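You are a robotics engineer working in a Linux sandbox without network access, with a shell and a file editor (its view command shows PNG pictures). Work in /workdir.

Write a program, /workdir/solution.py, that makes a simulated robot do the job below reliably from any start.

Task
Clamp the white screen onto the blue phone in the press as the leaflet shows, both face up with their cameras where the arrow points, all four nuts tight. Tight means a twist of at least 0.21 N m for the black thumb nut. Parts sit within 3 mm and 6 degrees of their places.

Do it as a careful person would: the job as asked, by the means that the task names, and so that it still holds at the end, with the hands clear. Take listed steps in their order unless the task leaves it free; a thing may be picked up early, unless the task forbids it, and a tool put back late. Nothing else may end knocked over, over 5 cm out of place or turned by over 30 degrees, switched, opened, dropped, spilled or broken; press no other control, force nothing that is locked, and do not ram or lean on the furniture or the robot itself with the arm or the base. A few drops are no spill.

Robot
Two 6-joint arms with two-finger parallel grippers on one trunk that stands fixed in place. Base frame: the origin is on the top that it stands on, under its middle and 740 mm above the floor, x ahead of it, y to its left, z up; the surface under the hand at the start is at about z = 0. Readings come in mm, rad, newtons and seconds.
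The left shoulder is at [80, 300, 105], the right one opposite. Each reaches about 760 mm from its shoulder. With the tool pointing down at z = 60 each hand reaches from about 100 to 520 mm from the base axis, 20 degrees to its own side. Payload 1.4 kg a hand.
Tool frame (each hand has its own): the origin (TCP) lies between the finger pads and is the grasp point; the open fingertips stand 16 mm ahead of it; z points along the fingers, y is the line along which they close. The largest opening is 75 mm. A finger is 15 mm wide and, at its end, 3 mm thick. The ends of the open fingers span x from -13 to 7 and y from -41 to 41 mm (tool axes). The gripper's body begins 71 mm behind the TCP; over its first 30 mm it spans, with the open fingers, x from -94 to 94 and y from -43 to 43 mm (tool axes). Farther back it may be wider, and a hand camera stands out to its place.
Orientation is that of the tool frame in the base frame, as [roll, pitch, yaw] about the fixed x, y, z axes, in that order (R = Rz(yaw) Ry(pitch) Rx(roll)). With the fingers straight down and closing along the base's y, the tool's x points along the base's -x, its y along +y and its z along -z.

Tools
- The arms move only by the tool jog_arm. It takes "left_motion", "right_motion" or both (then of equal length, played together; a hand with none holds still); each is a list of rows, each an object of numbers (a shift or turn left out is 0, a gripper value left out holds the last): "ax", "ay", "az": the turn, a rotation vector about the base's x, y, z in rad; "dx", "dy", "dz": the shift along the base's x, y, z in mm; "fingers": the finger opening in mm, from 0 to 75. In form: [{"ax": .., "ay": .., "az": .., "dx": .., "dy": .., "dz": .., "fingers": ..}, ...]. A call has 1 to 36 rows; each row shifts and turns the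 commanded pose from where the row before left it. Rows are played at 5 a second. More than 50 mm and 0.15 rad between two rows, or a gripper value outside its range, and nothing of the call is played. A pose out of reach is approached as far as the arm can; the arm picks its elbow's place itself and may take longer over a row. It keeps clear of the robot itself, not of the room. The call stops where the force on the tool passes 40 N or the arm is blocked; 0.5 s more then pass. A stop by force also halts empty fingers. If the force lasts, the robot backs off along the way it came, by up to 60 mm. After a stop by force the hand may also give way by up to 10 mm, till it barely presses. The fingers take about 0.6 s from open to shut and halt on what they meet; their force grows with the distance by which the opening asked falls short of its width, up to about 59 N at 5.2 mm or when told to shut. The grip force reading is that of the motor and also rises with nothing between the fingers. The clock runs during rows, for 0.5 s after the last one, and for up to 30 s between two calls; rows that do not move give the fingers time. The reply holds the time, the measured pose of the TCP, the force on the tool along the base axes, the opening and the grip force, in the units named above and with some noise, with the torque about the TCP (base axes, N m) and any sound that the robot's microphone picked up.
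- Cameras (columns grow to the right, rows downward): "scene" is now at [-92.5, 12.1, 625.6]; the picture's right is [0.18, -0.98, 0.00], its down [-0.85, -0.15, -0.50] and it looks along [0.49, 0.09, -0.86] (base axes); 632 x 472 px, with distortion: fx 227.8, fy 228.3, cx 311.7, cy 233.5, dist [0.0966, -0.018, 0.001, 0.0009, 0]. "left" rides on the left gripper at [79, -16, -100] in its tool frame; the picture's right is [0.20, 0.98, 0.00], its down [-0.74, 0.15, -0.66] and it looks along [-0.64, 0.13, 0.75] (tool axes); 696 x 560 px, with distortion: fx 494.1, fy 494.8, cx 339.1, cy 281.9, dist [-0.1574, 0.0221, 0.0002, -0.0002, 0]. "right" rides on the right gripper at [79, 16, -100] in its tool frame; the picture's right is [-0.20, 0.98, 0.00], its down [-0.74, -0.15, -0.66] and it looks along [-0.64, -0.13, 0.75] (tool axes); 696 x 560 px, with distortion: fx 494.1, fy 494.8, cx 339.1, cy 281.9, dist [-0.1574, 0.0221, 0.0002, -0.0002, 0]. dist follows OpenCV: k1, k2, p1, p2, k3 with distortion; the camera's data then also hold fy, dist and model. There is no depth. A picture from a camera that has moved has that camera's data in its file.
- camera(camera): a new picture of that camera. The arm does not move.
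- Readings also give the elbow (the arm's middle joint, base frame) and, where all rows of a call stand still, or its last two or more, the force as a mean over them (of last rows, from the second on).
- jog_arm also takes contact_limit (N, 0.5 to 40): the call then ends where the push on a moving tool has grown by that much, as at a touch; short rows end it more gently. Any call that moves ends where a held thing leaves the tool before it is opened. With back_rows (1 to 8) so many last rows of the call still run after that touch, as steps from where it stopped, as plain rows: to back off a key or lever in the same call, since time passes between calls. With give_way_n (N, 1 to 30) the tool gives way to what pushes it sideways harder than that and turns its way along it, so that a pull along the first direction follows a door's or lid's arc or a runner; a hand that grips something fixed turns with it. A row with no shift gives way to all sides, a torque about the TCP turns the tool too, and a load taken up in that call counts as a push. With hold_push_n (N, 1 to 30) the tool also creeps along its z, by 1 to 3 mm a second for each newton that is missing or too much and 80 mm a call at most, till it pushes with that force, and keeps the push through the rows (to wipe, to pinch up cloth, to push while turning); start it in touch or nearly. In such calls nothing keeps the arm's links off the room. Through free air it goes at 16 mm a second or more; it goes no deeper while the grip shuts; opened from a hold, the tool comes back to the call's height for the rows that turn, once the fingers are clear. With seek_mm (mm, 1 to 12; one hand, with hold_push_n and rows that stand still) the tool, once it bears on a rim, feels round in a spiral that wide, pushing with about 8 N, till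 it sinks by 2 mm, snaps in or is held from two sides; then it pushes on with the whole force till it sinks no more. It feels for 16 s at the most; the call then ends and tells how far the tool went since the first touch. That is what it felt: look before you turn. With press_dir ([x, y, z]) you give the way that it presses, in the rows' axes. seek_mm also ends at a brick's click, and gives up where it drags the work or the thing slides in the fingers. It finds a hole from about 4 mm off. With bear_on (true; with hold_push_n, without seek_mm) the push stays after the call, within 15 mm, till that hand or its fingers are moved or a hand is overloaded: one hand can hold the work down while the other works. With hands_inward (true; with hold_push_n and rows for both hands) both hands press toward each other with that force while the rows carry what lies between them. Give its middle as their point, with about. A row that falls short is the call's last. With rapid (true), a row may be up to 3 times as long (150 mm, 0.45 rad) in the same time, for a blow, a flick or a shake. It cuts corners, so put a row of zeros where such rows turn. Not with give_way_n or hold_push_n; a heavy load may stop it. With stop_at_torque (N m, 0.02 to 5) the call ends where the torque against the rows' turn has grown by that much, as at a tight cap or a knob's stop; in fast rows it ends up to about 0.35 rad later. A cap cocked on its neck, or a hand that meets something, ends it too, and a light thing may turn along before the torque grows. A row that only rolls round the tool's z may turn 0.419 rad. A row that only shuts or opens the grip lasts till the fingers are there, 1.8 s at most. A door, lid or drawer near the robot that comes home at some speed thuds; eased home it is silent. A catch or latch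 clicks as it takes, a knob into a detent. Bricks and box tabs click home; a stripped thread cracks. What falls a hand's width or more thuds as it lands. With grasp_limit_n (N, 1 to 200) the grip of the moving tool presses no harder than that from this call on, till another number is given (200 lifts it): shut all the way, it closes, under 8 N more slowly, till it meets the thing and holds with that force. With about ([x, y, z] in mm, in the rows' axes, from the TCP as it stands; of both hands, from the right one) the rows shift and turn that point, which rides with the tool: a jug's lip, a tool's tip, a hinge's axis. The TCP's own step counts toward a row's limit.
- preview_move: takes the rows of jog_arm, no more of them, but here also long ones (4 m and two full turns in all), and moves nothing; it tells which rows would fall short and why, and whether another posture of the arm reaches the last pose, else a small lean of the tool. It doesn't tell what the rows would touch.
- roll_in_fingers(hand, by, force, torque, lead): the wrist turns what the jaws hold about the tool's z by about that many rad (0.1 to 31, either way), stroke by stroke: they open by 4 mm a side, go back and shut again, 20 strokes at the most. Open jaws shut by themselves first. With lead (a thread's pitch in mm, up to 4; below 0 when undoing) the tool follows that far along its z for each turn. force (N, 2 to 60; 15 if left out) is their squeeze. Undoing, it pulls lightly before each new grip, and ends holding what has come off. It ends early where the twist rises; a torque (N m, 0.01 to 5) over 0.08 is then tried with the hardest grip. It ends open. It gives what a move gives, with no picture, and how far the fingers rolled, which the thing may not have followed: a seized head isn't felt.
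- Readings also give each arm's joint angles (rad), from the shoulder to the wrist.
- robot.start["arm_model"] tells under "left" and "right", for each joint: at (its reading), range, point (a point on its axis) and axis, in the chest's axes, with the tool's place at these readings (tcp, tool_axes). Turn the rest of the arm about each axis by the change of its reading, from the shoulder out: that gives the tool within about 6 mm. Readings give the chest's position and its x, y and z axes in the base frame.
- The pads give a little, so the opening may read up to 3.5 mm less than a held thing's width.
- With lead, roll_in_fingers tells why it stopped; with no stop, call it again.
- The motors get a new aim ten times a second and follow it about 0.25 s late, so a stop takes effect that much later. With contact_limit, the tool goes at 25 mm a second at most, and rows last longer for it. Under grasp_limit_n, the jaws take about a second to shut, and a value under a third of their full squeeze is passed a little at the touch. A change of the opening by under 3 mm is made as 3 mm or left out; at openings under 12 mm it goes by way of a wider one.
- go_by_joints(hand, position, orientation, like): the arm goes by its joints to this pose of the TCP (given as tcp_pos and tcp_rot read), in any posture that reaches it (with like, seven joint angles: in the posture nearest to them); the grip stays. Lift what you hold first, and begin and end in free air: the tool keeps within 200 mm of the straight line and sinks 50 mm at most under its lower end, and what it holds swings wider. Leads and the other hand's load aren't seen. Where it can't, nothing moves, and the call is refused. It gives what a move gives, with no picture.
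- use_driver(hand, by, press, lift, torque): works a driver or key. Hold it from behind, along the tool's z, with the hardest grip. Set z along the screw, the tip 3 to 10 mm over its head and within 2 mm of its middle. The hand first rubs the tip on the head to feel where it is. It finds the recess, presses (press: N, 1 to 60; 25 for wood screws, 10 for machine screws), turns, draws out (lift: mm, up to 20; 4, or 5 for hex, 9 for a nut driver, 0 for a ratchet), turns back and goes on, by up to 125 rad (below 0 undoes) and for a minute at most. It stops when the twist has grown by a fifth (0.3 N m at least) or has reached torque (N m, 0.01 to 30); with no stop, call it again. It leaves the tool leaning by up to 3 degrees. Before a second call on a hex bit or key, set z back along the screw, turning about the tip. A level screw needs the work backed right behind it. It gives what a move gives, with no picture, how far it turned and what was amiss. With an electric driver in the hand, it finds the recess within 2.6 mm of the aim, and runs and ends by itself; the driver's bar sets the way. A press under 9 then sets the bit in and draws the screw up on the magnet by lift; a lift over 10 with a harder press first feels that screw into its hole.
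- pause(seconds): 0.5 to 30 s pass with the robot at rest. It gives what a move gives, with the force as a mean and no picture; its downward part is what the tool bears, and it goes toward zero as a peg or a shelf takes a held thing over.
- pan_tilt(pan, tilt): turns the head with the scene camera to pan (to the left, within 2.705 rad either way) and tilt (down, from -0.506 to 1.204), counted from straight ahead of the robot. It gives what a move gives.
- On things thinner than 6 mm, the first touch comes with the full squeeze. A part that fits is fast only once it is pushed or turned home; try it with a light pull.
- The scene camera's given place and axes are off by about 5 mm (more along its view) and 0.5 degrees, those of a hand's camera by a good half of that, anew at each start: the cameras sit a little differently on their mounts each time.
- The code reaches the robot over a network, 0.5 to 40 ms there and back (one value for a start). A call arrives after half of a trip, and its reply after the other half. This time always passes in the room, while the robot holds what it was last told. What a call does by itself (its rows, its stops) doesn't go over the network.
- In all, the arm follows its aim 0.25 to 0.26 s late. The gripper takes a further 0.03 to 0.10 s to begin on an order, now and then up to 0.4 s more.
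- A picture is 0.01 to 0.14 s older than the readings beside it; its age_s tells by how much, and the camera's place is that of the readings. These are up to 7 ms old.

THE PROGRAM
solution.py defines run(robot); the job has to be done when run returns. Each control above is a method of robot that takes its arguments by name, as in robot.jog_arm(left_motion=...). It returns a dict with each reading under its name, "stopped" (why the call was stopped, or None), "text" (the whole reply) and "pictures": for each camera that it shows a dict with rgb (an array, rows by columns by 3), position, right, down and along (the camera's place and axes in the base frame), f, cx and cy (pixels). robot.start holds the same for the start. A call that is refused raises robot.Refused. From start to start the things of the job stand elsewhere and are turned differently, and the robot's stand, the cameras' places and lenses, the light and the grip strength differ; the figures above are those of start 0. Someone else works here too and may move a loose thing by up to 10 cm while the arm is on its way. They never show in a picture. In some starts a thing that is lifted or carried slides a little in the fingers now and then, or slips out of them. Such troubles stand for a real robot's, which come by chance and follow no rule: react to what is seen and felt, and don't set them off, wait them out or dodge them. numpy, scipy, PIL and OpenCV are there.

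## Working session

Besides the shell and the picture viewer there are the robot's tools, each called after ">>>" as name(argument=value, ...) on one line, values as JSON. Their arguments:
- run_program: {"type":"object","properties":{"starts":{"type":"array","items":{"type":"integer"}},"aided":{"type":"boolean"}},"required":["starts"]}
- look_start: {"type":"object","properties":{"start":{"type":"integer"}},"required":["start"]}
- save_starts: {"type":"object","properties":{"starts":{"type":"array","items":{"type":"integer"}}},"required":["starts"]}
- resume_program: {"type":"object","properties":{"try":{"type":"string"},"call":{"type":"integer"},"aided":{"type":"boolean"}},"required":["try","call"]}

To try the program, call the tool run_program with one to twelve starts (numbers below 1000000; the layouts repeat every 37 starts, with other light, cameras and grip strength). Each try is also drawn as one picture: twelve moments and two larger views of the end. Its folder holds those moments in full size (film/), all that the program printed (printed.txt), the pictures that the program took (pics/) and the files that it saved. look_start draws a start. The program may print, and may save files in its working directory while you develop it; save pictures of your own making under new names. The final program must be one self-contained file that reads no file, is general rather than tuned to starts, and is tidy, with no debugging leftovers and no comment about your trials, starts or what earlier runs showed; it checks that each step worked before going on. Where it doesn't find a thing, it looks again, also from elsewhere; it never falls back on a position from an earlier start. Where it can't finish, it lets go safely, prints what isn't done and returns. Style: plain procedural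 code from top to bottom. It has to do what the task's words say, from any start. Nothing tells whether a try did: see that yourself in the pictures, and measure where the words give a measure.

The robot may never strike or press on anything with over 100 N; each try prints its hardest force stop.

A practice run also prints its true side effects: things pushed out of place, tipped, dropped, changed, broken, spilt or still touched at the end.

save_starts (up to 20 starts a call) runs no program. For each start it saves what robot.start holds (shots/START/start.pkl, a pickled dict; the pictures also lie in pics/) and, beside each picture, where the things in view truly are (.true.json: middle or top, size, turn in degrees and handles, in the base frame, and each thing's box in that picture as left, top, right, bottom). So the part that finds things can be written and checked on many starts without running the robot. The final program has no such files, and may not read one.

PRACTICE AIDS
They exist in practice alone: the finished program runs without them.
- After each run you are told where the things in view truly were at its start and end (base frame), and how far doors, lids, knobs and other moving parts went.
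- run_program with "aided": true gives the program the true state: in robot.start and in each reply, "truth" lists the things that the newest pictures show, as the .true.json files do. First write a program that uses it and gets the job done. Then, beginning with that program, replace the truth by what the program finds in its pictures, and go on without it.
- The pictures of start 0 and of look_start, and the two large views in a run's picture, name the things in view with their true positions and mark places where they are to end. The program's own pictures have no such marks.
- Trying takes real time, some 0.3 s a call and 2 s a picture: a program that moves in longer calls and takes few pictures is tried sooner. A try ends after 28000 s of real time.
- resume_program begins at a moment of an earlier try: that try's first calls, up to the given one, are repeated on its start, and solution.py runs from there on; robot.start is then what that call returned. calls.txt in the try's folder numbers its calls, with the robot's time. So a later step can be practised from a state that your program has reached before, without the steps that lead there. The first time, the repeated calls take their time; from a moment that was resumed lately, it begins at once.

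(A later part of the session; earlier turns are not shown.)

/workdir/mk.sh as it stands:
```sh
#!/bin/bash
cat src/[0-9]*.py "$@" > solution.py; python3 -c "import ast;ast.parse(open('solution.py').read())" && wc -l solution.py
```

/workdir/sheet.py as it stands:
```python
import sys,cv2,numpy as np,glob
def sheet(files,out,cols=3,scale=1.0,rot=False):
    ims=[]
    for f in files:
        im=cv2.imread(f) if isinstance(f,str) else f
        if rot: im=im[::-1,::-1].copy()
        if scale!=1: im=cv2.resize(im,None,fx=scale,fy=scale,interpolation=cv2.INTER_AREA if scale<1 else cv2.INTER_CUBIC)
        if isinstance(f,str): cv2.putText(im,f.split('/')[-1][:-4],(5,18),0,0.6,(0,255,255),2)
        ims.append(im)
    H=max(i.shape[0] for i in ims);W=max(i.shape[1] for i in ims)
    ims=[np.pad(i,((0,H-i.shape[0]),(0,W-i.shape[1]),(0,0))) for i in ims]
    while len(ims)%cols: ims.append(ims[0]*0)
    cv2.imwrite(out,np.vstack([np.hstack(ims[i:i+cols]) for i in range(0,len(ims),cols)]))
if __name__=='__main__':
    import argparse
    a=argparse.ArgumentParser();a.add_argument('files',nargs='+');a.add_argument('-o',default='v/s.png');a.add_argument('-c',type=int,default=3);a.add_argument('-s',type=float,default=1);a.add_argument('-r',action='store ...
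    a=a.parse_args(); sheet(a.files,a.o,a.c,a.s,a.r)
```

```bash
cd /workdir && cat src/60_plan*
```

```text
# ---------------------------------------------------------------- choosing grips
# A grip is the tool's pose in the part's frame. A seat names a grip: the point (x, y) between the pads, and the
# tool's yaw, its lean about the line along which it closes, and its roll. Goals are poses of a part.

NEVER = 1e6
PAD_POINT = np.array([-1.5, 0, 11])
LEANS = (0, 0.13, 0.26, 0.39, 0.52, 0.62, 0.7, 0.77, -0.13, -0.26, -0.39, -0.5)
ROLLS = (0.1, -0.1, 0.2, -0.2, 0.28, -0.28)
TIP_HEIGHT = {"screen": 1.5, "plate": 15.0}
SHOVE_GAP = 68


def slots_of(kind):
    """The places of the parts of a kind, in the press's frame."""
    if kind == "stop":
        return [flat(*pin, SLAB_TOP, -k * np.pi / 2) for k, pin in enumerate(PINS)]
    if kind in ROUND:
        return [flat(*post, 39.6 if kind == "spring" else 59) for post in POSTS]
    return [flat(0, 0, {"phone": SLAB_TOP, "screen": 22, "pad": 24, "plate": 33.4}[kind])]


def free_slots(kind):
    taken = [part["slot"] for part in S["parts"] if part["kind"] == kind and part["placed"]]
    return [k for k in range(KINDS[kind]["count"]) if k not in taken]


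def alike(kind, goal):
    """All poses that are as good as this one."""
    count = 24 if kind in ROUND else 2 if kind in ("pad", "plate") else 1
    return np.array([flat(*goal[:3, 3], a) @ pose(R=goal[:3, :3]) for a in np.arange(count) * 2 * np.pi / count])


def tips_of(gap):
    return np.array([(x, side * (gap / 2 + y), 16.1) for side in (1, -1) for x in (-6.6, 5.8) for y in (0, 2.8)])


def on_press(part):
    return bool((np.abs(apply(inv(press_pose()), part["T"][:3, 3])[:2]) < (120, 60)).all())


def upset(part):
    return part["T"][2, 2] < 0.6 if part["kind"] in SMALL else part["kind"] == "plate" and part["T"][2, 2] < 0.77


def lowest_of(part):
    kind = KINDS[part["kind"]]
    if part["kind"] in SMALL:
        return apply(part["T"], kind["model"]["X"])[:, 2].min()
    return corners_of(part["T"], kind["low"] + (1, 1, 0), kind["high"] - (1, 1, 0))[:, 2].min()


def tipped(part):
    """The pose into which a part tips when it is let go on the bench."""
    up, middle = part["T"][2, :3], apply(inv(part["T"]), middle_of(part))
    face = unit(up * ((1, 1, 0) if abs(up[2]) < 0.42 and part["kind"] in SMALL else UP))
    T = part["T"] @ pose(middle, turn(unit(np.cross(face, up)) * np.arccos(min(face @ up, 1)))) @ pose(-middle)
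    return lifted(T, -max(lowest_of(dict(part, T=T)), min(0, lowest_of(part))))


def grip_at(seat, gap, height):
    """The grip for a seat, with the lowest fingertip at a height."""
    x, y, yaw, lean, roll = seat
    R = turn([0, 0, yaw]) @ turn([roll, 0, 0]) @ aimed(0, lean)
    grip = pose((x, y, 0) - R @ PAD_POINT, R)
    return lifted(grip, height - apply(grip, tips_of(gap))[:, 2].min())


def tool_on(part, seat):
    """The tool's pose for taking a part by a seat; the fingertips stay above what the part rests on."""
    width, height = KINDS[part["kind"]]["width"], TIP_HEIGHT.get(part["kind"], 2.5)
    tool = part["T"] @ grip_at(seat, width, height)
    return lifted(tool, max(0, lowest_of(part) + min(height, 2.5) - apply(tool, tips_of(width))[:, 2].min()))


def seats_for(part, rolls):
    """The ways to take a part, and what speaks against each."""
    kind = part["kind"]
    if kind == "stop":
        spots = [(-2, -6.5, 0), (-2, -6.5, np.pi), (-6.5, -2, np.pi / 2), (-6.5, -2, -np.pi / 2)]
    elif kind in ROUND or kind == "plate":
        spots = [(0, 0, a) for a in np.arange(24) * np.pi / 12]
    else:
        spots = [(x, 0, a) for x in (0, -14, 14, -26, 26) for a in (0, np.pi)]
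    leans = LEANS + ((0.85,) if kind == "plate" else ())
    seats = np.array([(*spot, lean, roll) for spot in spots for lean in leans for roll in rolls])
    off_middle = (seats[:, 0] / 16) ** 2 * (kind != "stop")
    return seats, 3 * np.abs(seats[:, 3]) + 4 * seats[:, 3] ** 4 + off_middle + 60 * seats[:, 4] ** 2


def backed(tools, height):
    """Tool poses drawn up by a height, and a little back where they lean."""
    tools, way = tools.copy(), UP - tools[..., :3, 2]
    tools[..., :3, 3] += height * way / way[..., 2:]
    return tools


def cost_of(hand, stages, gap, boxes, least=0.0):
    """What speaks against taking the tool through the stages; each stage holds a pose for every choice."""
    q = joints_of(hand, np.array(stages))
    room = leeway(hand, q).min(0)
    cost, good = np.full(len(room), NEVER), np.flatnonzero(room > 0.05)
    if len(good):
        q, balls, offsets = q[:, good].reshape(-1, 6), gripper_balls(hand, gap), S["state"][ERRORS[hand]][:6]
        clear = clearance(hand, q, balls, boxes, 8).reshape(len(stages), -1).min(0)
        allowed = clearance(hand, q - offsets, balls, guarded(hand), 14).reshape(len(stages), -1).min(0)
        cost[good] = 6 * np.maximum(0.35 - room[good], 0) + (8 - clear) ** 2 / 14 + (14 - allowed) ** 2 / 40
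        cost[good[(clear <= least - S["slack"]) | (allowed < least - 5)]] = NEVER
    return cost


def cost_of_failures(hand, part, tools):
    """Speaks against tool poses that are like those that have failed on this part."""
    cost = np.zeros(len(tools))
    for failed_hand, failed in part["failed"]:
        unlike = 2 * np.linalg.norm((tools - failed)[:, :3, :3], axis=(1, 2))
        cost += 3 * (failed_hand == hand) * np.exp(-unlike - np.linalg.norm((tools - failed)[:, :3, 3], axis=1) / 25)
    return cost


def hover_height(goal):
    return max(POST_TOP + 12 - goal[2, 3], 14) if goal[2, 3] > 5 else 35


def best_goal(hand, part, grip, goal, boxes, least=0.0):
    """For a part held by this grip: the cost of the best of the alike goals, and that goal."""
    goals, high = alike(part["kind"], goal), hover_height(goal)
    stages = [lifted(goals @ grip, h) for h in (4 if part["kind"] == "screen" else 1.5, high / 3, high)]
    cost = cost_of(hand, stages, KINDS[part["kind"]]["width"] + 6, boxes, least)
    return cost.min(), goals[np.argmin(cost)]


def pick_options(hand, part, rolls=(0,)):
    """The seats by which a hand can take a part: cost, seat and opening, the best first."""
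    seats, dislike = seats_for(part, rolls)
    tools, boxes = np.array([tool_on(part, seat) for seat in seats]), obstacles(hand, [part])
    gaps = np.minimum(KINDS[part["kind"]]["width"] + np.array([16, 10, 6, 4]), 75)
    stages = [backed(tools, h) for h in (0, 14, 40)]
    costs = np.array([cost_of(hand, stages, gap, boxes) + extra for gap, extra in zip(gaps, (0, 0.8, 2.5, 4))])
    cost = costs.min(0) + dislike + cost_of_failures(hand, part, tools)
    return [(cost[k], seats[k], gaps[np.argmin(costs[:, k])]) for k in np.argsort(cost) if cost[k] < NEVER]


def direct_plan(part, goal, options):
    """The best way to take a part to a goal in one grip, given each hand's options."""
    best = dict(cost=NEVER)
    for hand in HANDS:
        boxes, tried = obstacles(hand, [part]), set()
        for cost, seat, gap in options[hand]:
            cost += 0.3 * S["parked"][hand]
            if cost < best["cost"] and not (part["kind"] in ROUND and tuple(seat[3:]) in tried):
                tried.add(tuple(seat[3:]))
                cost += best_goal(hand, part, inv(part["T"]) @ tool_on(part, seat), goal, boxes)[0]
                if cost < best["cost"]:
                    best = dict(cost=cost, hand=hand, seat=seat, gap=gap, goal=goal, part=part, tool=tool_on)
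    return best


def free_spots(part):
    """Poses in which a part may lie on the bench with room all round, the handiest first."""
    kind, draw = KINDS[part["kind"]], np.random.default_rng(0)
    spots = np.array([flat(x, y, 0, a) for x, y, a in draw.uniform((110, -480, -np.pi), (520, 480, np.pi), (3000, 3))])
    outline = [(x, y, 4) for x in np.linspace(kind["low"][0], kind["high"][0], 2 + int(kind["high"][0] / 12))
               for y in np.linspace(kind["low"][1], kind["high"][1], 2 + int(kind["high"][1] / 12))]
    X = np.array(outline) @ np.swapaxes(spots[:, :3, :3], 1, 2) + spots[:, None, :3, 3]
    room = np.full(len(spots), 40.0)
    for into, half, margin in obstacles(HANDS[0], [part]) + [box(press_pose() @ T, *STAND) for T in STANDS]:
        room = np.minimum(room, np.linalg.norm(np.maximum(np.abs(apply(into, X)) - half, 0), axis=-1).min(1) - margin)
    far = np.linalg.norm(spots[:, :3, 3] - (press_pose()[:3, 3] + part["T"][:3, 3]) / 2, axis=1)
    return spots[room > 12][np.argsort((far - 6 * room)[room > 12])]


def relay_plan(part, goal):
    """The best way to lay a part down where it can be taken better; a small one may be taken askew for that."""
    best, found = dict(cost=NEVER), 0
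    rolls = (0,) + ROLLS * (part["kind"] in SMALL)
    options = {hand: pick_options(hand, part, rolls)[:30] for hand in HANDS}
    for spot in free_spots(part)[:250]:
        first = direct_plan(part, spot, options)
        if first["cost"] < best["cost"]:
            kept, part["T"] = part["T"], spot
            first["cost"] += direct_plan(part, goal, {hand: pick_options(hand, part) for hand in HANDS})["cost"]
            part["T"] = kept
            found += first["cost"] < NEVER
            best = min(best, first, key=lambda plan: plan["cost"])
        if found == 8:
            break
    return dict(best, slot=None)


def leans_on_stand(part):
    """Whether a phone or a screen has slid off its stand, so that one long edge is on the bench."""
    return part["kind"] in ("phone", "screen") and abs(part["T"][2, 1]) > 0.14 and lowest_of(part) < 5


def tool_beside(part, seat):
    """The tool's pose with one finger just outside the low edge of a leaning part; seat[1] is the room left there."""
    x, room, yaw, lean, _ = seat
    kind, side = KINDS[part["kind"]], np.sign(part["T"][2, 1])
    edge = apply(part["T"], (x, -side * kind["high"][1], kind["high"][2]))
    grip = grip_at((0, side * (SHOVE_GAP / 2 - room), yaw, lean, 0.04 * side * np.cos(yaw)), SHOVE_GAP, 1.5)
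    return flat(*edge[:2], lowest_of(part), yaw_of(part["T"])) @ grip


def shove_of(part):
    """The shift up its own slope that brings a leaning part's middle well over its stand."""
    slope = part["T"][2, 1]
    return pose(part["T"][:3, 1] * np.sign(slope) * min(STAND[1][2] / abs(slope) - 15, 40))


def shove_plan(part):
    """The best way to slide a leaning part back onto its stand."""
    best = dict(cost=NEVER)
    seats = np.array([(x, room, yaw, lean, 0) for x in (0, -12, 12, -24, 24, -36, 36) for room in (4, 2.5, 1.2)
                      for yaw in (0, np.pi) for lean in LEANS])
    tools = np.array([tool_beside(part, seat) for seat in seats])
    stages = [backed(T, h) for T in (tools, shove_of(part) @ tools) for h in (0, 14, 40)]
    for hand in HANDS:
        cost = cost_of(hand, stages, SHOVE_GAP, obstacles(hand, [part]), -1) + cost_of_failures(hand, part, tools)
        cost += 5 * np.abs(seats[:, 3]) + (seats[:, 0] / 18) ** 2 + 5 / seats[:, 1]
        if cost.min() < best["cost"]:
            best = dict(cost=cost.min(), hand=hand, seat=seats[np.argmin(cost)], gap=SHOVE_GAP, part=part, tool=tool_beside)
    return best


def tool_across(part, seat):
    """The tool's pose for taking an upset part across its width; the lean counts from the vertical."""
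    x, y, yaw, lean, _ = seat
    kind, across = KINDS[part["kind"]], part["T"][:3, :3] @ (-np.sin(yaw), np.cos(yaw), 0)
    at = apply(part["T"], (x, y, 25 if part["kind"] == "plate" else kind["high"][2] / 2))
    height = max(lowest_of(part) + 2.5, at[2] - 8)
    return flat(*at[:2]) @ grip_at((0, 0, np.arctan2(-across[0], across[1]), lean, 0), kind["width"], height)


def righting_plan(part):
    """The best way to take an upset part: leaning so that the hand can turn it a quarter turn nearer to upright."""
    best = dict(cost=NEVER)
    seats = seats_for(part, [0])[0]
    slope = np.abs(np.c_[-np.sin(seats[:, 2]), np.cos(seats[:, 2])] @ part["T"][2, :2])
    seats = seats[slope < slope.min() + 0.1]
    tools, gap = np.array([tool_across(part, seat) for seat in seats]), KINDS[part["kind"]]["width"] + 12
    x, y, z = (tools[:, :3, 2] @ part["T"][:3, :3]).T
    dislike = (8 + 20 * max(0, -part["T"][2, 2])) * (1 + z) + 6 * (1 - x - y) * (part["kind"] == "stop")
    board = part_boxes(part)[:part["kind"] == "plate"]
    for hand in HANDS:
        cost = cost_of(hand, [backed(tools, h) for h in (0, 14, 40)], gap, obstacles(hand, [part]) + board)
        cost += dislike + cost_of_failures(hand, part, tools)
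        if cost.min() < best["cost"]:
            best = dict(cost=cost.min(), hand=hand, seat=seats[np.argmin(cost)], gap=gap, part=part, tool=tool_across, goal=None)
    return best


def plan_for(kind):
    """Which loose part of a kind goes next, to which slot, and how."""
    parts, slots = loose(kind), free_slots(kind)
    goals = [press_pose() @ slots_of(kind)[k] for k in slots]
    plans = []
    for part in parts:
        if upset(part) and righting_plan(part)["cost"] < NEVER:
            return righting_plan(part)
        options = {hand: pick_options(hand, part) for hand in HANDS}
        plans.append([direct_plan(part, goal, options) for goal in goals])
    costs = np.array([[min(plan["cost"], 20) for plan in row] for row in plans])
    for i, j in sorted(zip(*linear_sum_assignment(costs)), key=lambda pair: costs[pair] - 20 * on_press(parts[pair[0]])):
        part, plan = parts[i], dict(plans[i][j], slot=slots[j])
        if leans_on_stand(part) and (kind == "screen" or plan["cost"] > 5):
            shove = shove_plan(part)
            if shove["cost"] < NEVER:
                return shove
        if plan["cost"] > (NEVER - 1 if kind == "screen" else 7):
            plan = min(plan, relay_plan(part, goals[j]), key=lambda p: p["cost"] + 2 * (p["slot"] is None))
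        if plan["cost"] < NEVER:
            return plan
    return None
```

```bash
cd /workdir && cat src/65_handle* src/70_screw* src/80_main*
```

```text
# ---------------------------------------------------------------- taking a part


def refit(view, part, prior, shift, changes=(np.eye(4),), any_colour=False):
    """Fits a part near where it is thought to be, trying each of these changes to its pose."""
    model = KINDS[part["kind"]]["model"]
    if part is S["held"] and part["kind"] in SOFT:
        model = narrowed(model, min((gap_of(view["hand"]) + SOFT[part["kind"]]) / KINDS[part["kind"]]["width"], 1))
    if any_colour:
        model = any_coloured(model)
    reaches = (8, 6, 4, 3, 2, 2) if shift > 10 else (5, 4, 3, 2, 2)
    return best_fit(view, model, [part["T"] @ change for change in changes], prior, shift, reaches, in_the_way(part))


def see_lying(view, part, doubt):
    """Improves the pose of a loose part; tells whether it is still there. The first look also tells how it is turned."""
    kind, first, astray = part["kind"], doubt > 5, part["kind"] == S["astray"]
    slant = 2 if kind in ("phone", "screen") else 0.4
    if on_press(part) or (astray and 0.06 < tilt_of(part["T"]) < 3.08):
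        slant = doubt
    prior = spread(doubt, doubt, doubt / 2, slant, slant, 0.1 if kind in ROUND else doubt)
    shift = int(2 * doubt * view["f"] / np.linalg.norm(view["cam"][:3, 3] - part["T"][:3, 3]))
    found = refit(view, part, prior, shift, [flat(0, 0, 0, a) for a in (0, np.pi)[:1 + (kind == "screen" and first)]])
    on_dark = astray and kind in SMALL and found["match"] < 0.62
    if on_dark:
        found = refit(view, part, prior, shift, any_colour=True)
    if found["match"] < (0.7 if on_dark else 0.62) or found["length"] < 60:
        return False
    part.update(T=found["T"], worth=1)
    if kind == "stop" and astray and first:
        fits = [refit(view, part, prior, 4, [change], on_dark) for change in (np.eye(4), STOP_TURNED_OVER)]
        same, other = [f["length"] * (2 - 1 / max(f["match"], 0.1)) - 10 * f["T"][2, 2] for f in fits]
        lead = part.get("lead", 0) + same - other
        part.update(T=fits[int(lead < 0)]["T"], lead=abs(lead))
    return True


def see_held(view):
    """Finds how the held part sits in the fingers, trying ever greater slips; tells whether it was seen."""
    part, tool = S["held"], tool_of(view["hand"])
    kind, pads = part["kind"], S["grip"] @ pose(PAD_POINT)
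    part["T"], G = tool @ inv(S["grip"]), carried(inv(pads))
    roll = {"spring": 8, "nut": 2, "stop": 2, "screen": 2}.get(kind, 0.6)
    best = dict(match=0.0)
    for doubt, pitches in ((2, [0]), (5, [0, -0.15, 0.15]), (9, [0, -0.3, 0.3, -0.6, 0.6, -0.9, 0.9, -1.2, 1.2])):
        prior = G.T @ spread(doubt, 0.4, doubt, roll, 1.5 * doubt, doubt if kind == "plate" else 0.6) @ G
        found = refit(view, part, prior, 5 * doubt, [pads @ pose(R=turn([0, a, 0])) @ inv(pads) for a in pitches])
        best = found if found["match"] > best["match"] + 0.05 else best
        if best["match"] > 0.72:
            break
    if best["match"] < 0.55:
        return False
    part["T"], S["grip"] = best["T"], inv(best["T"]) @ tool
    return True


def free_height(hand, tool, lift, least):
    """How far a tool pose must be lifted to be clear for a journey."""
    boxes, balls = obstacles(hand, passing=True), np.vstack([gripper_balls(hand, 75), load_balls()])
    heights = least + np.arange(0, 80, 10)
    q = joints_of(hand, np.array([lift(tool, h) for h in heights]))
    return heights[np.argmax(np.where(leeway(hand, q) > 0.02, clearance(hand, q, balls, boxes, 9), -99))]


def rise(hand, least=25):
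    """Lifts the tool clear; a part that it holds on the press comes straight off the posts first."""
    first = 12
    if S["held"] is not None and on_press(S["held"]):
        first = max(first, POST_TOP + 3 - lowest_of(dict(S["held"], T=tool_of(hand) @ inv(S["grip"]))))
    tool = lifted(tool_of(hand), first)
    stopped = move(hand, [tool, backed(tool, free_height(hand, tool, backed, max(least - first, 0)))], step=15)
    allow_for_lag(hand)
    return not stopped


def holds(hand):
    return -9 < gap_of(hand) - KINDS[S["held"]["kind"]]["width"] < (7 if upset(S["held"]) else 3)


def grip_on(hand, part, meant):
    """The grip after the fingers have shut and drawn the part into their middle."""
    if part["kind"] in ROUND:
        x, y = (inv(part["T"]) @ meant)[:2, 1]
        part["T"] = part["T"] @ flat(0, 0, 0, np.arctan2(-x, y))
    return inv(part["T"]) @ meant @ stepped(step_of(inv(meant) @ tool_of(hand)) * (1, 0, 1, 0, 1, 0))


def approach(plan):
    """Brings the open fingers down at the plan's part; gives the pose that they were meant to reach, or None."""
    hand, part, seat, tool_at_part = plan["hand"], plan["part"], plan["seat"], plan["tool"]
    kind, planned, tool = KINDS[part["kind"]], part["T"], tool_at_part(part, seat)
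    part["failed"].append((hand, tool))
    if not travel(hand, backed(tool, free_height(hand, tool, backed, 45)), plan["gap"]):
        return None
    view = look(hand)
    learn_from_press(view)
    for other in S["parts"]:
        if other is not part and not other["placed"] and np.linalg.norm(middle_of(other) - middle_of(part)) < 130:
            see_lying(view, other, 5)
    if not see_lying(view, part, 6):
        forget(part, planned[:3, 3])
        note_parts(view)
        return None
    shift, angle = gap_between(planned, part["T"])
    stages = [backed(tool_at_part(part, seat)[None], h) for h in (0, 14)]
    if shift > 15 or angle > 0.3 or cost_of(hand, stages, plan["gap"], obstacles(hand, [part]), -1.5)[0] == NEVER:
        part["failed"] = part["failed"][:-1] if shift > 2 else part["failed"]
        return None
    handle = apply(part["T"], KNOB) if part["kind"] == "plate" else corners_of(part["T"], kind["low"], kind["high"])
    over = handle[:, 2].max() - apply(tool_at_part(part, seat), tips_of(plan["gap"]))[:, 2].min()
    if settle(hand, backed(tool_at_part(part, seat), over + 4), 2, 3) and see_lying(look(hand), part, 2):
        tool = tool_at_part(part, seat)
        settle(hand, backed(tool, over + 2), 1.2, 3)
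        move(hand, [tool], step=6)
        if np.linalg.norm(way_between(tool_of(hand), tool)[:3]) > 1.5:
            allow_for_lag(hand)
            move(hand, [tool], step=6)
        if way_between(tool, tool_of(hand))[2] < 3.5:
            if part["kind"] == "screen":
                move(hand, [lifted(tool, -4.5)], step=2)
            return tool
    rise(hand)
    return None


def take(plan):
    """Picks up the plan's part and lifts it; tells whether the hand has it."""
    hand, part, tool = plan["hand"], plan["part"], approach(plan)
    if tool is None:
        return False
    set_fingers(hand, 0, KINDS[part["kind"]]["squeeze"], rest=2)
    S["held"], S["grip"] = part, grip_on(hand, part, tool)
    if not holds(hand):
        let_go(hand, plan["gap"])
        return False
    if not (rise(hand) and holds(hand) and see_held(look(hand))):
        get_rid_of_load(hand)
        return False
    return True


def shove(plan):
    """Takes a leaning part by its edges and slides it up onto its stand, where it tips flat."""
    hand, part, tool = plan["hand"], plan["part"], approach(plan)
    if tool is not None:
        set_fingers(hand, 0, KINDS[part["kind"]]["squeeze"], rest=2)
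        if gap_of(hand) > 45:
            shift = shove_of(part)
            move(hand, [lifted(tool, 2), shift @ lifted(tool, 2)], step=5)
            part["T"] = flat(*(shift @ part["T"])[:2, 3], STAND[1][2] - 1, yaw_of(part["T"]))
        else:
            move(hand, [lifted(tool, 6)])
        let_go(hand, SHOVE_GAP)


def let_go(hand, gap):
    set_fingers(hand, gap, rest=2)
    S["held"] = None
    return rise(hand)


# ---------------------------------------------------------------- putting a part in its place

# How far above its place a part first meets what guides it.
ENTRY = {"stop": 12, "phone": 14, "screen": 6, "pad": 4, "plate": 34.6, "spring": 28.4, "nut": 9}
NUDGES = [(0, 0), (0, 0), (0, 0), (0, 0), (1.2, 0), (-1.2, 0), (0, 1.2), (0, -1.2)]


def see_press(hand):
    """Looks at the held part and at the press; gives the press's pose as the hand sees it, or None without the part."""
    view = look(hand)
    if not (holds(hand) and see_held(view)):
        return None
    found = learn_from_press(view)
    return press_pose() if found is None else found["T"]


def height_over(hand, goal):
    return (tool_of(hand) @ inv(S["grip"]))[2, 3] - goal[2, 3]


def lower_in(hand, goal):
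    """Lowers the held part to its goal, feeling first whether it enters; tells whether it got there."""
    kind = S["held"]["kind"]
    if kind == "screen":
        goal = lifted(goal, max(0, 22 - apply(goal @ S["grip"], tips_of(59))[:, 2].min()))
    tool, first = goal @ S["grip"], max(ENTRY[kind] - (5.5 if kind == "spring" else 7), 0)
    if not holds(hand) or move(hand, [lifted(tool, first)], step=3):
        return False
    if kind == "spring" and not (holds(hand) and see_held(look(hand))):
        return False
    if height_over(hand, goal) > first + (3 if kind == "spring" else 3.8):
        return False
    tool = lifted(tool, (goal @ S["grip"] - tool)[2, 3])
    stopped = move(hand, [lifted(tool, -1.5)], step=5)
    if not stopped and height_over(hand, goal) > 2:
        stopped = move(hand, [lifted(tool, -4)], step=3)
    return not stopped and height_over(hand, goal) < 2.5


def put(plan):
    """Carries the held part to its slot and lowers it in, unless it slips on the way; tells whether it went in."""
    hand, part, grip = plan["hand"], S["held"], S["grip"]
    entry = ENTRY[part["kind"]]
    cost, goal = best_goal(hand, part, grip, press_pose() @ slots_of(part["kind"])[plan["slot"]], obstacles(hand), -2)
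    slot = inv(press_pose()) @ goal
    if cost >= NEVER or not holds(hand) or not travel(hand, lifted(goal, hover_height(goal)) @ grip):
        return False
    for k, nudge in enumerate(NUDGES):
        press = see_press(hand)
        shift, angle = gap_between(grip, S["grip"])
        if press is None or shift > 4 or angle > 0.12:
            break
        goal = press @ slot @ flat(*nudge)
        if k == 0:
            settle(hand, lifted(goal, entry + 9) @ S["grip"], 2, 4)
            continue
        settle(hand, lifted(goal, entry + 3) @ S["grip"], 0.8, 4)
        if lower_in(hand, goal):
            part.update(T=press_pose() @ slot, placed=True, slot=plan["slot"])
            return True
        move(hand, [lifted(tool_of(hand), entry + 5 - height_over(hand, goal))], step=6)
        allow_for_lag(hand)
    rise(hand, 12)
    return False


def lay_down(hand, spot):
    """Lays the held part on a free spot of the bench."""
    part = S["held"]
    cost, goal = best_goal(hand, part, S["grip"], spot, obstacles(hand))
    tool = goal @ S["grip"]
    if cost >= NEVER or not travel(hand, lifted(tool, free_height(hand, tool, lifted, 35))):
        return False
    move(hand, [lifted(tool, 12)], step=15)
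    allow_for_lag(hand)
    move(hand, [lifted(tool, -5)], step=3, contact_limit=14)
    part.update(T=tipped(dict(part, T=tool_of(hand) @ inv(S["grip"]))), failed=[])
    let_go(hand, min(KINDS[part["kind"]]["width"] + 12, 75))
    return True


def check_place(hand, part, least=0.5):
    """Looks whether a part is in its slot; if it is not, the part counts as loose again."""
    for again in (False, True):
        if again:
            rise(hand, 40)
        view = look(hand)
        press = learn_from_press(view)
        found = refit(view, part, spread(3, 3, 3, 3, 3, 0.1 if part["kind"] in ROUND else 3), 25 if again else 10)
        if found["match"] > least:
            seen = press_pose() @ inv(press["T"]) @ found["T"] if press else found["T"]
            shift, angle = gap_between(part["T"], seen)
            if shift < 2.6 and angle < np.radians(6 if part["kind"] in ROUND else 4):
                return
    part["placed"] = False
    if part["kind"] == "nut" and found["match"] > least and seen[2, 3] < part["T"][2, 3] - 4 and shift < 8:
        part["T"], S["astray"] = flat(*seen[:3, 3]) @ turned_over(13), "nut"  # only upside down does it slide over the thread
    elif found["match"] > 0.75:
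        part["T"] = seen
    else:
        forget(part, part["T"][:3, 3])

# ---------------------------------------------------------------- screwing the nuts down
# A stance is a hand, its grip on a nut, and the angles about the post at which its strokes begin and end.

PITCH = 1.25
SNUG = 52.0  # the height at which a nut is just clear of its spring
TOUCH, TIGHT = 0.17, 0.45  # N m as read: well over the 0.21 that is asked, as the reading includes the joints' friction


def round_nut(nut, grip, angles):
    return np.array([flat(*nut["T"][:3, 3], a) @ grip for a in angles])


def best_stance(nut):
    """The stance that gives long strokes with little lean, or None."""
    best, angles = dict(worth=-NEVER), np.arange(48) * np.pi / 24
    for hand in HANDS:
        boxes = obstacles(hand, [nut])
        for lean in (0, 0.1, 0.2, 0.3, 0.4, 0.52):
            grip = inv(nut["T"]) @ tool_on(nut, (0, 0, 0, lean, 0))
            tools = round_nut(nut, grip, angles)
            good = (cost_of(hand, [tools], 42, boxes) < NEVER) & (leeway(hand, joints_of(hand, tools)) > 0.08)
            good &= np.abs(joints_of(hand, tools)[:, 5]) < 1.85
            count, first = max((np.argmin(np.roll(good, -k)), k) for k in range(len(good)))
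            end, span = angles[first], angles[max(count - 1, 0)]
            way_in = cost_of(hand, [backed(round_nut(nut, grip, [end + span / 2]), 92 - nut["T"][2, 3])], 44, boxes)[0]
            worth = span - 3 * lean - 0.3 * S["parked"][hand]
            if span > 0.7 and way_in < NEVER and worth > best["worth"]:
                best = dict(worth=worth, hand=hand, nut=nut, grip=grip, lean=lean, begin=end + span, end=end, middle=end + span / 2)
    return best if "hand" in best else None


def see_nut(hand, nut):
    """Measures where a nut is on its post."""
    view = look(hand)
    learn_from_press(view)
    found = refit(view, nut, spread(0.7, 0.7, 4, 1, 1, 0.1), 14)
    if found["match"] > 0.6:
        nut["T"] = flat(*found["T"][:3, 3])


def come_to_nut(nut):
    """Brings open fingers round a nut on its post; gives the stance, or None."""
    stance = best_stance(nut)
    if stance is None:
        return None
    hand, grip, middle = stance["hand"], stance["grip"], [stance["middle"]]
    if not travel(hand, backed(round_nut(nut, grip, middle)[0], 92 - nut["T"][2, 3]), 44):
        return None
    settle(hand, backed(round_nut(nut, grip, middle)[0], 15), 1.5, 2)
    see_nut(hand, nut)
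    return stance if settle(hand, round_nut(nut, grip, middle)[0], 1, 3) else None


def angle_of(stance):
    return stance["middle"] + wrap(yaw_of(tool_of(stance["hand"]) @ inv(stance["grip"])) - stance["middle"])


def swing(stance, to, fingers, **options):
    """Sets the fingers, then turns the tool about the nut to an angle."""
    at = angle_of(stance)
    quick = stance["lean"] < 0.15 and abs(to - at) > 1
    angles = np.linspace(at, to, 2 + int(abs(to - at) / (0.4 if quick else 0.14)))[1:]
    return move(stance["hand"], round_nut(stance["nut"], stance["grip"], angles), fingers, wait=1, rapid=quick, **options)


def swing_open(stance, to):
    """Takes the twist off, opens the fingers and turns to an angle."""
    hand = stance["hand"]
    if twist_on(hand) > 0.2:
        move(hand, round_nut(stance["nut"], stance["grip"], [angle_of(stance)]))
    if swing(stance, to, 40):
        swing(stance, to, 40)
    allow_for_lag(hand)


def twist_on(hand):
    """The torque against the tool's roll, as it acts about the post."""
    along = tool_of(hand)[:3, 2]
    return S["reply"][hand + "_wrist_torque"] @ along / along[2]


def turn_nut(nut, most, until):
    """Turns a nut by so much at most, or until the twist is reached; notes the turn and the twist.

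    Long ways are made in long strokes with a light grip; under load the steps are short.
    """
    stance, running = come_to_nut(nut), most > 5
    step = 4 if running else 0.12 if nut.get("twist", 0) > TOUCH else 0.35
    nut.update(turned=0.0, twist=0.0)
    if stance is None:
        return
    hand = stance["hand"]
    for _ in range(60):
        if angle_of(stance) - stance["end"] < (0.6 if running else 0.15):
            swing_open(stance, stance["begin"])
        before = angle_of(stance)
        to = max(before - min(step, most - nut["turned"] + 0.05), stance["end"])
        stopped = swing(stance, to, 0, grasp_limit_n=20 if running else 200)
        if gap_of(hand) < 26:
            break
        turned = before - angle_of(stance)
        nut.update(turned=nut["turned"] + turned, twist=twist_on(hand), T=lifted(nut["T"], -PITCH * turned / (2 * np.pi)))
        if stopped or nut["twist"] > until or nut["turned"] > most - 0.1:
            break
        step = step if running else 0.12 if nut["twist"] > TOUCH else 0.35
    swing_open(stance, stance["middle"])
    if running:
        see_nut(hand, nut)
    rise(hand, 30)


def tighten_nuts():
    """Runs the nuts down, then goes round them crosswise until none gives any more; tells whether all are tight."""
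    nuts = sorted((part for part in S["parts"] if part["kind"] == "nut"), key=lambda nut: (0, 2, 1, 3).index(nut["slot"]))
    for nut in nuts:
        for _ in range(4):
            if nut["T"][2, 3] > SNUG + 2.5:
                turn_nut(nut, (nut["T"][2, 3] - SNUG) / PITCH * 2 * np.pi, TOUCH)
    until = TOUCH
    for _ in range(14):
        for nut in nuts:
            turn_nut(nut, 2, until)
        if all(nut["twist"] > TIGHT and nut["turned"] < 0.25 for nut in nuts):
            break
        if sum(nut["twist"] > TOUCH for nut in nuts) > 2:
            until = TIGHT
    return all(nut["twist"] > 0.35 and nut["T"][2, 3] < SNUG + 2.5 for nut in nuts)

# ---------------------------------------------------------------- the job


def lose_load(hand):
    """Notes that the part has left the fingers, and looks whether it has fallen into a slot right under them."""
    part, T = S["held"], tool_of(hand) @ inv(S["grip"])
    kind = part["kind"]
    let_go(hand, min(KINDS[kind]["width"] + 7, 75))
    for slot in free_slots(kind):
        for goal in alike(kind, press_pose() @ slots_of(kind)[slot]):
            if np.linalg.norm((T - goal)[:2, 3]) < 15 and (kind in ROUND or gap_between(T, goal)[1] < 0.4):
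                part.update(T=goal, placed=True, slot=slot)
                return check_place(hand, part, 0.65)
    return forget(part, T[:3, 3])


def get_rid_of_load(hand):
    """Lays down what the hand still holds, as level as the arm can."""
    part = S["held"]
    if holds(hand):
        rise(hand)
        R, across = (tool_of(hand) @ inv(S["grip"]))[:3, :3], tool_of(hand)[:3, 1]
        slants = sorted((pose(R=turn(a * across) @ R) for a in np.arange(-1.6, 1.7, 0.2)), key=tilt_of)
        spots, balls = free_spots(part)[:100], gripper_balls(hand, gap_of(hand) + 12)
        for slant in [np.eye(4)] + slants:
            slant = flat(0, 0, -lowest_of(dict(part, T=slant)), -yaw_of(slant)) @ slant
            short = max(0, (balls[:, 3] - apply(slant @ S["grip"], balls[:, :3])[:, 2]).max())
            if short < 6 and any(holds(hand) and lay_down(hand, spot @ lifted(slant, short)) for spot in spots):
                return
    if holds(hand):
        move(hand, [lifted(tool_of(hand), -tool_of(hand)[2, 3])], step=4, contact_limit=10)
    lose_load(hand)


def fit_one(kind):
    """Makes one attempt to bring a part of this kind to its place."""
    if lacking([kind]):
        S["astray"] = kind
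        search([kind], S["last_seen"], 20)
    plan = plan_for(kind) if loose(kind) else None
    if plan is None:
        S["slack"] = min(S["slack"] + 1.5, 4.5)
        for part in loose(kind):
            forget(part, middle_of(part))
    elif plan["tool"] is tool_beside:
        shove(plan)
    elif take(plan):
        hand, part = plan["hand"], plan["part"]
        if plan["goal"] is None or not (lay_down(hand, plan["goal"]) if plan["slot"] is None else any(put(plan) for _ in range(3))):
            get_rid_of_load(hand)
        elif part["placed"]:
            let_go(hand, KINDS[kind]["width"] + 7)
            check_place(hand, part)
        S["slack"] = 0


def do_kind(kind):
    S.update(astray=None, last_seen=None)
    for _ in range(10 + 3 * KINDS[kind]["count"]):
        if count_placed(kind) < KINDS[kind]["count"]:
            fit_one(kind)
    return count_placed(kind) == KINDS[kind]["count"]


def do_job():
    """Does the steps in their order; gives what is left undone."""
    if not get_ready():
        return "all of it: the press was not found"
    for k, kind in enumerate(KINDS):
        if not do_kind(kind):
            return "putting in place: " + ", ".join(list(KINDS)[k:]) + "; tightening the nuts"
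    return None if tighten_nuts() else "tightening the nuts"


def run(robot):
    S.clear()
    S.update(robot=robot, reply=robot.start)
    try:
        undone = do_job()
    except robot.Refused as refusal:
        undone = f"what was left when the robot refused a move ({refusal})"
    for hand in HANDS if S["mount"] else ():
        if S["held"] is not None and not S["parked"][hand]:
            get_rid_of_load(hand)
        park(hand)
    print("Not done: " + undone if undone else "Done: the screen is clamped on the phone and all four nuts are tight.")
```

```bash
cd /workdir && cat t71.py t74.py dev/dbg.py | head -150; ls runs | tail -20
```

```text
from dv import *
import multiprocessing as mp
def one(a):
    run,n,X,kind=a; v=loadv(f'runs/{run}/st/p{n}.pkl'); t=time.time(); S['astray']=kind
    r=[f for f in spot_parts(v) if f['kind']==kind and (KINDS[kind]['count']==1 or np.linalg.norm(apply(inv(press_pose()),middle_of(f))-X)<40)]
    return '%d:'%n+','.join('%.2f%s'%(f['match'],ps(inv(press_pose())@f['T']).replace('.0','')) for f in r)+'/%.0fs'%(time.time()-t)
for a in sys.argv[2:]:
    run,n0,n1,X=a.split(':'); X=np.array(list(map(float,X.split(','))))
    with mp.Pool(2) as p: print(run,' '.join(p.map(one,[(run,n,X,sys.argv[1]) for n in range(int(n0),int(n1))])))
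from dv import *
ims=[]
for n in map(int,sys.argv[2].split(',')):
    v=loadv(f'runs/{sys.argv[1]}/st/p{n}.pkl'); ps_=loose('plate')
    ims.append(cv2.resize(overlay(v,[(KINDS['plate']['model'],p['T']) for p in ps_],1),(430,346),interpolation=cv2.INTER_AREA))
sheet(ims,'v/s.png',3)

# ======== dev only
import pickle,time,traceback,os
np.set_printoptions(precision=1,suppress=True,linewidth=200)
D=dict(calls=0,pics=0,t0=time.time(),truth={})
NAME={'corner stop':'stop','blue phone body':'phone','white screen':'screen','yellow foam pad':'pad','red press plate':'plate','rubber spring':'spring','black thumb nut':'nut'}
class Spy:
    def __init__(s,r): s.r=r; s.start=r.start; s.Refused=r.Refused
    def __getattr__(s,n):
        f=getattr(s.r,n)
        def g(**k):
            r=f(**k); D['calls']+=1; D['clock']=r.get('clock')
            if n=='camera': D['pics']+=1; D['pic']=r['pictures'][k['camera']]
            if r.get('truth'): D['truth']=r['truth']
            if r.get('stopped') or 'out of reach' in r['text']: say('  STOP',n,r.get('stopped'),[l for l in r['text'].split('\n') if 'reach' in l][:1])
            for l in r['text'].split('\n'):
                if any(w in l.lower() for w in ('sound','heard','thud','click','crack')): say('  SOUND',l[:150])
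            return r
        return g
def say(*a):
    with open('log.txt','a') as f: print('[%d p%d]'%(D['calls'],D['pics']),*a,file=f)
def tell(*a): say(*a); print(*a)
def plain(): return {k:v for k,v in S.items() if k not in('robot','lens','vantage')}|{'reply':{k:v for k,v in S['reply'].items() if k!='pictures'}}
def keep(name,full=False):
    d=plain()
    if full: d.update(lens={h:{k:v for k,v in l.items() if k not in('img','slopes')} for h,l in S['lens'].items()},vantage=S['vantage'])
    d['D']={k:D[k] for k in('calls','pics')}
    os.makedirs('st',exist_ok=True); pickle.dump(d,open('st/%s.pkl'%name,'wb'))
def hook(name,after=None,before=None):
    f=globals()[name]
    def g(*a,**k):
        if before: before(*a,**k)
        r=f(*a,**k)
        if after: after(r,*a,**k)
        return r
    globals()[name]=g
def _look(v,hand,*a):
    d=plain(); d['view']={k:x for k,x in v.items() if k not in('img','free')}; d['jpg']=cv2.imencode('.png',D['pic']['rgb'])[1]; d['free']=np.packbits(v['free'])
    os.makedirs('st',exist_ok=True); pickle.dump(d,open('st/p%d.pkl'%D['pics'],'wb'))
hook('look',_look)
def ps(T): return '(%.1f %.1f %.1f y%.1f t%.1f)'%(*T[:3,3],np.degrees(yaw_of(T)),np.degrees(tilt_of(T)))
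hook('learn_from_press',lambda r,v,*a: say('press',v['hand'],'none' if r is None else '%.2f %d %s'%(r['match'],r['length'],ps(press_pose()))))
hook('spot_parts',lambda r,v: say('spot',' '.join('%s%.2f@%d,%d'%(f['kind'],f['match'],*f['T'][:2,3]) for f in r)))
hook('travel',lambda r,*a,**k: r or say('TRAVEL FAILED',a[0],ps(a[1])))
hook('park',lambda r,*a,**k: r or say('PARK FAILED',a[0]))

def rel(T): return ps(inv(press_pose())@T)
def force(h): return np.array(S['reply'][h+'_wrist_force'])
hook('refit',lambda r,v,p,*a,**k: say(' refit',p['kind'],'%.2f %d'%(r['match'],r['length']),'d',None if r['T'] is None else step_of(inv(p['T'])@r['T'])*[1,1,1,57.3,57.3,57.3]))
hook('plan_for',lambda p,k: say('PLAN',k,None if p is None else '%s slot %s cost %.1f seat %s gap %d at %s'%(p['hand'],p.get('slot',p['tool'].__name__),p['cost'],p['seat'].round(2).tolist(),p['gap'],ps(p['part']['T']))))
hook('take',lambda r,p: say('TAKE',r,'gap',gap_of(p['hand']),'grip',S['reply'][p['hand']+'_grip_force']))
hook('approach',lambda r,p: r is None and say('APPROACH FAILED'))
hook('put',lambda r,p: say('PUT',r))
def _mv(r,h,poses,*a,**k):
    if len(poses) and k.get('step',45)<10: say('  mv',len(poses),'miss',way_between(poses[-1],tool_of(h))*[1,1,1,57.3,57.3,57.3],'F',force(h))
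hook('move',_mv)
hook('settle',lambda r,h,T,*a,**k: say('  settle',r,way_between(T,tool_of(h))*[1,1,1,57.3,57.3,57.3],'F',force(h)))

hook('check_place',lambda r,h,p,*a: say('SITS',p['placed'],p['kind']))
hook('lay_down',lambda r,*a: r and say('LAID'))
hook('get_rid_of_load',lambda r,*a: say('RID',r))
hook('get_ready',lambda r: (keep('ready',True),say('READY',r,lacking(KINDS))))
hook('do_kind',lambda r,k: (keep(k,True),say('KIND',k,r,'%d'%(time.time()-D['t0']))))
hook('swing',lambda r,st,to,f,**k: f or say('  turn %.2f'%angle_of(st),'%.2f'%twist_on(st['hand']),way_between(round_nut(st['nut'],st['grip'],[to])[0],tool_of(st['hand']))*[1,1,1,57.3,57.3,57.3],force(st['hand']),gap_of(st['hand'])))
hook('best_stance',lambda r,n: say('STANCE',n['slot'],r and '%s %.1f %.1f'%(r['hand'],r['lean'],r['begin']-r['end'])))
hook('turn_nut',lambda r,n,*a: say('NUT',n['slot'],np.round(a,2),'turned %.1f twist %.2f z %.1f'%(n['turned'],n['twist'],n['T'][2,3])))
hook('do_job',lambda r: tell('real %d'%(time.time()-D['t0']),' '.join('%.2f'%p.get('twist',0) for p in S['parts'] if p['kind']=='nut')))
_run=run
def run(robot): _run(Spy(robot))
def restore(robot,run,name):
    import glob
    d=pickle.load(open(glob.glob('/workdir/runs/%s*/st/%s.pkl'%(run,name))[0],'rb')); D.update(d.pop('D',{})); S.clear(); S.update(d); S['robot']=Spy(robot)
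033_start26
033_start3
033_start6
034_start1
035_start2
036_start15
037_start10
038_start1
039_start6
040_start12
041_start0
041_start11
041_start13
041_start14
041_start16
041_start4
041_start5
041_start9
042_start16
043_start4
```

```bash
cd /workdir && ./mk.sh dev/dbg.py >/dev/null; grep -n "spot\|PLAN\|FAILED\|TAKE" runs/042_start16/log.txt | head -40 | cut -c1-150; cat dv.py | head -40; ls runs/042_start16
```

```text
3:[2 p1] spot plate0.80@380,-169 spring0.99@230,-230 spring1.00@307,-249 spring0.99@219,-443
4:[2 p1] PLAN plate right slot tool_across cost 5.0 seat [0.0, 0.0, 4.71, 0.13, 0.0] gap 41 at (380.4 -169.1 47.2 y88.1 t58.2)
9:[4 p2] spot plate0.78@369,-219
10:[4 p2] APPROACH FAILED
11:[4 p2] TAKE False gap 40.8 grip 0.2
12:[4 p2] PLAN plate right slot tool_across cost 5.5 seat [0.0, 0.0, 4.71, 0.13, 0.0] gap 41 at (369.7 -219.3 56.7 y87.5 t62.4)
21:[13 p4] TAKE False gap 41.8 grip 0.0
22:[13 p4] PLAN plate right slot tool_across cost 7.4 seat [0.0, 0.0, 4.71, 0.0, 0.0] gap 41 at (369.0 -219.4 57.3 y87.7 t61.3)
27:[15 p5] spot plate0.81@368,-143
28:[15 p5] APPROACH FAILED
29:[15 p5] TAKE False gap 41.8 grip 0.2
30:[15 p5] PLAN plate right slot tool_across cost 6.6 seat [0.0, 0.0, 4.71, 0.0, 0.0] gap 41 at (368.5 -143.5 58.0 y86.4 t69.3)
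36:[20 p7] APPROACH FAILED
37:[20 p7] TAKE False gap 41.8 grip 0.0
38:[20 p7] PLAN plate right slot tool_across cost 8.4 seat [0.0, 0.0, 4.71, 0.26, 0.0] gap 41 at (366.5 -144.5 60.0 y86.6 t69.9)
42:[22 p8] spot 
43:[22 p8] APPROACH FAILED
44:[22 p8] TAKE False gap 41.8 grip 0.1
46:[24 p9] spot 
48:[26 p10] spot spring1.00@308,-249
50:[28 p11] spot plate0.68@374,-170 nut1.00@263,-393 spring0.99@231,-230
51:[28 p11] PLAN plate right slot tool_across cost 5.9 seat [0.0, 0.0, 4.71, 0.13, 0.0] gap 41 at (374.1 -170.1 43.4 y86.6 t66.8)
55:[30 p12] spot plate0.82@375,-170
56:[30 p12] APPROACH FAILED
57:[30 p12] TAKE False gap 42.8 grip 0.1
58:[30 p12] PLAN plate right slot tool_across cost 5.4 seat [0.0, 0.0, 4.71, 0.13, 0.0] gap 41 at (375.6 -170.2 51.0 y87.1 t61.6)
66:[39 p14] TAKE False gap 41.6 grip 0.1
67:[39 p14] PLAN plate right slot tool_across cost 7.1 seat [0.0, 0.0, 4.71, 0.0, 0.0] gap 41 at (372.4 -169.2 57.0 y87.0 t60.8)
71:[41 p15] spot nut0.77@420,-149
72:[41 p15] APPROACH FAILED
73:[41 p15] TAKE False gap 41.6 grip 0.0
75:[43 p16] spot plate0.69@373,-170 spring1.00@308,-250 spring1.00@230,-231
76:[43 p16] PLAN plate right slot tool_across cost 5.9 seat [0.0, 0.0, 4.71, 0.13, 0.0] gap 41 at (373.7 -170.1 43.6 y86.9 t66.9)
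81:[45 p17] spot plate0.83@376,-170
82:[45 p17] APPROACH FAILED
83:[45 p17] TAKE False gap 42.6 grip 0.0
84:[45 p17] PLAN plate right slot tool_across cost 5.4 seat [0.0, 0.0, 4.71, 0.13, 0.0] gap 41 at (376.7 -170.7 50.0 y86.7 t61.1)
91:[50 p19] APPROACH FAILED
92:[50 p19] TAKE False gap 42.6 grip 0.1
import glob,json,pickle,sys,time
for f in sorted(glob.glob('/workdir/src/[0-9]*.py')):
    exec(compile(open(f).read(),f,'exec'))
from sheet import sheet
np.set_printoptions(precision=2,suppress=True,linewidth=200)
def rawview(p):
    R=np.array([p['right'],p['down'],p['along']]).T; U,_,V=np.linalg.svd(R)
    im=p['rgb']
    return dict(rgb=im,img=cv2.GaussianBlur(im.astype(np.float32),(0,0),0.7),f=p['f'],fy=p['fy'],cx=p['cx'],cy=p['cy'],dist=np.array(p['dist'],float),cam=pose(p['position'],U@V),free=np.ones(im.shape[:2],np.uint8))
def fileview(path):
    p=json.load(open(path+'.json')); p['rgb']=cv2.imread(path+'.png')[:,:,::-1].copy(); return rawview(p)
def overlay(view,items,s=2,gamma=0.7,crop=None,reach=3,rot=True):
    im=(255*(view['rgb'][:,:,::-1]/255.)**gamma).astype(np.uint8)
    im=cv2.resize(im,None,fx=s,fy=s,interpolation=cv2.INTER_CUBIC)
    for it in items:
        model,T=it[:2]
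        i,uv,n,c,w=visible_edges(view,model,T,it[2] if len(it)>2 else ())
        if not len(i): continue
        o,t=find_edges(view,uv,n,c,reach)
        for u,oo,tt in zip(uv,o,t):
            col=(0,255,0) if abs(oo)<0.5 and tt>0.3 else (0,255,255) if abs(oo)<1 and tt>0.3 else (255,0,0) if tt<=0.3 else (0,0,255)
            cv2.circle(im,(int(((u[0]+.5)*s-.5)*16),int(((u[1]+.5)*s-.5)*16)),14,col,-1,cv2.LINE_AA,4)
    if crop is not None:
        x,y,r=[int(v*s) for v in crop]; im=np.pad(im,((r,r),(r,r),(0,0)))[max(y,0):y+2*r,max(x,0):x+2*r]
    return im[::-1,::-1].copy() if rot else im
def mount_fit(views,h,gaps):
    M=nominal_mount(h); T=None
    c=M[:3,3]; A=np.eye(6); A[:3,3:]=-np.array([[0,-c[2],c[1]],[c[2],0,-c[0]],[-c[1],c[0],0]])
    info=A.T@spread(2.5,2.5,3.5,0.25,0.25,0.25)@A; mean=np.eye(4)
    for v,g in zip(views,gaps):
        v=dict(v); v['cam']=M; v['free']=np.ones_like(v['free']); v['free'][440:]=0
        m=finger_model(g)
        if T is None:
            sc,T=slid_to_edges(v,m,np.eye(4),28); T=fit(v,m,T,info,(12,8,6,4),mean=mean)['T']
        r=fit(v,m,T,info,(3,2,2),mean=mean); T=mean=r['T']; info=info+r['info']
    return inv(T)@M
def toolpose(last,h): return pose(last[h+'_tcp_pos'],Rotation.from_euler('xyz',last[h+'_tcp_rot']).as_matrix())
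def balanced(v,tab=None):
    tab=table_colour(v) if tab is None else tab
    v['img']=(v['img']*(150/tab)).astype(np.float32); v['tab']=tab; return v
calls.txt
film
film.png
log.txt
pics
printed.txt
solution.py
st
```

```bash
cd /workdir && python t74.py 042_start16 1,2,3,5,11,12
```

```text
(no output)
```

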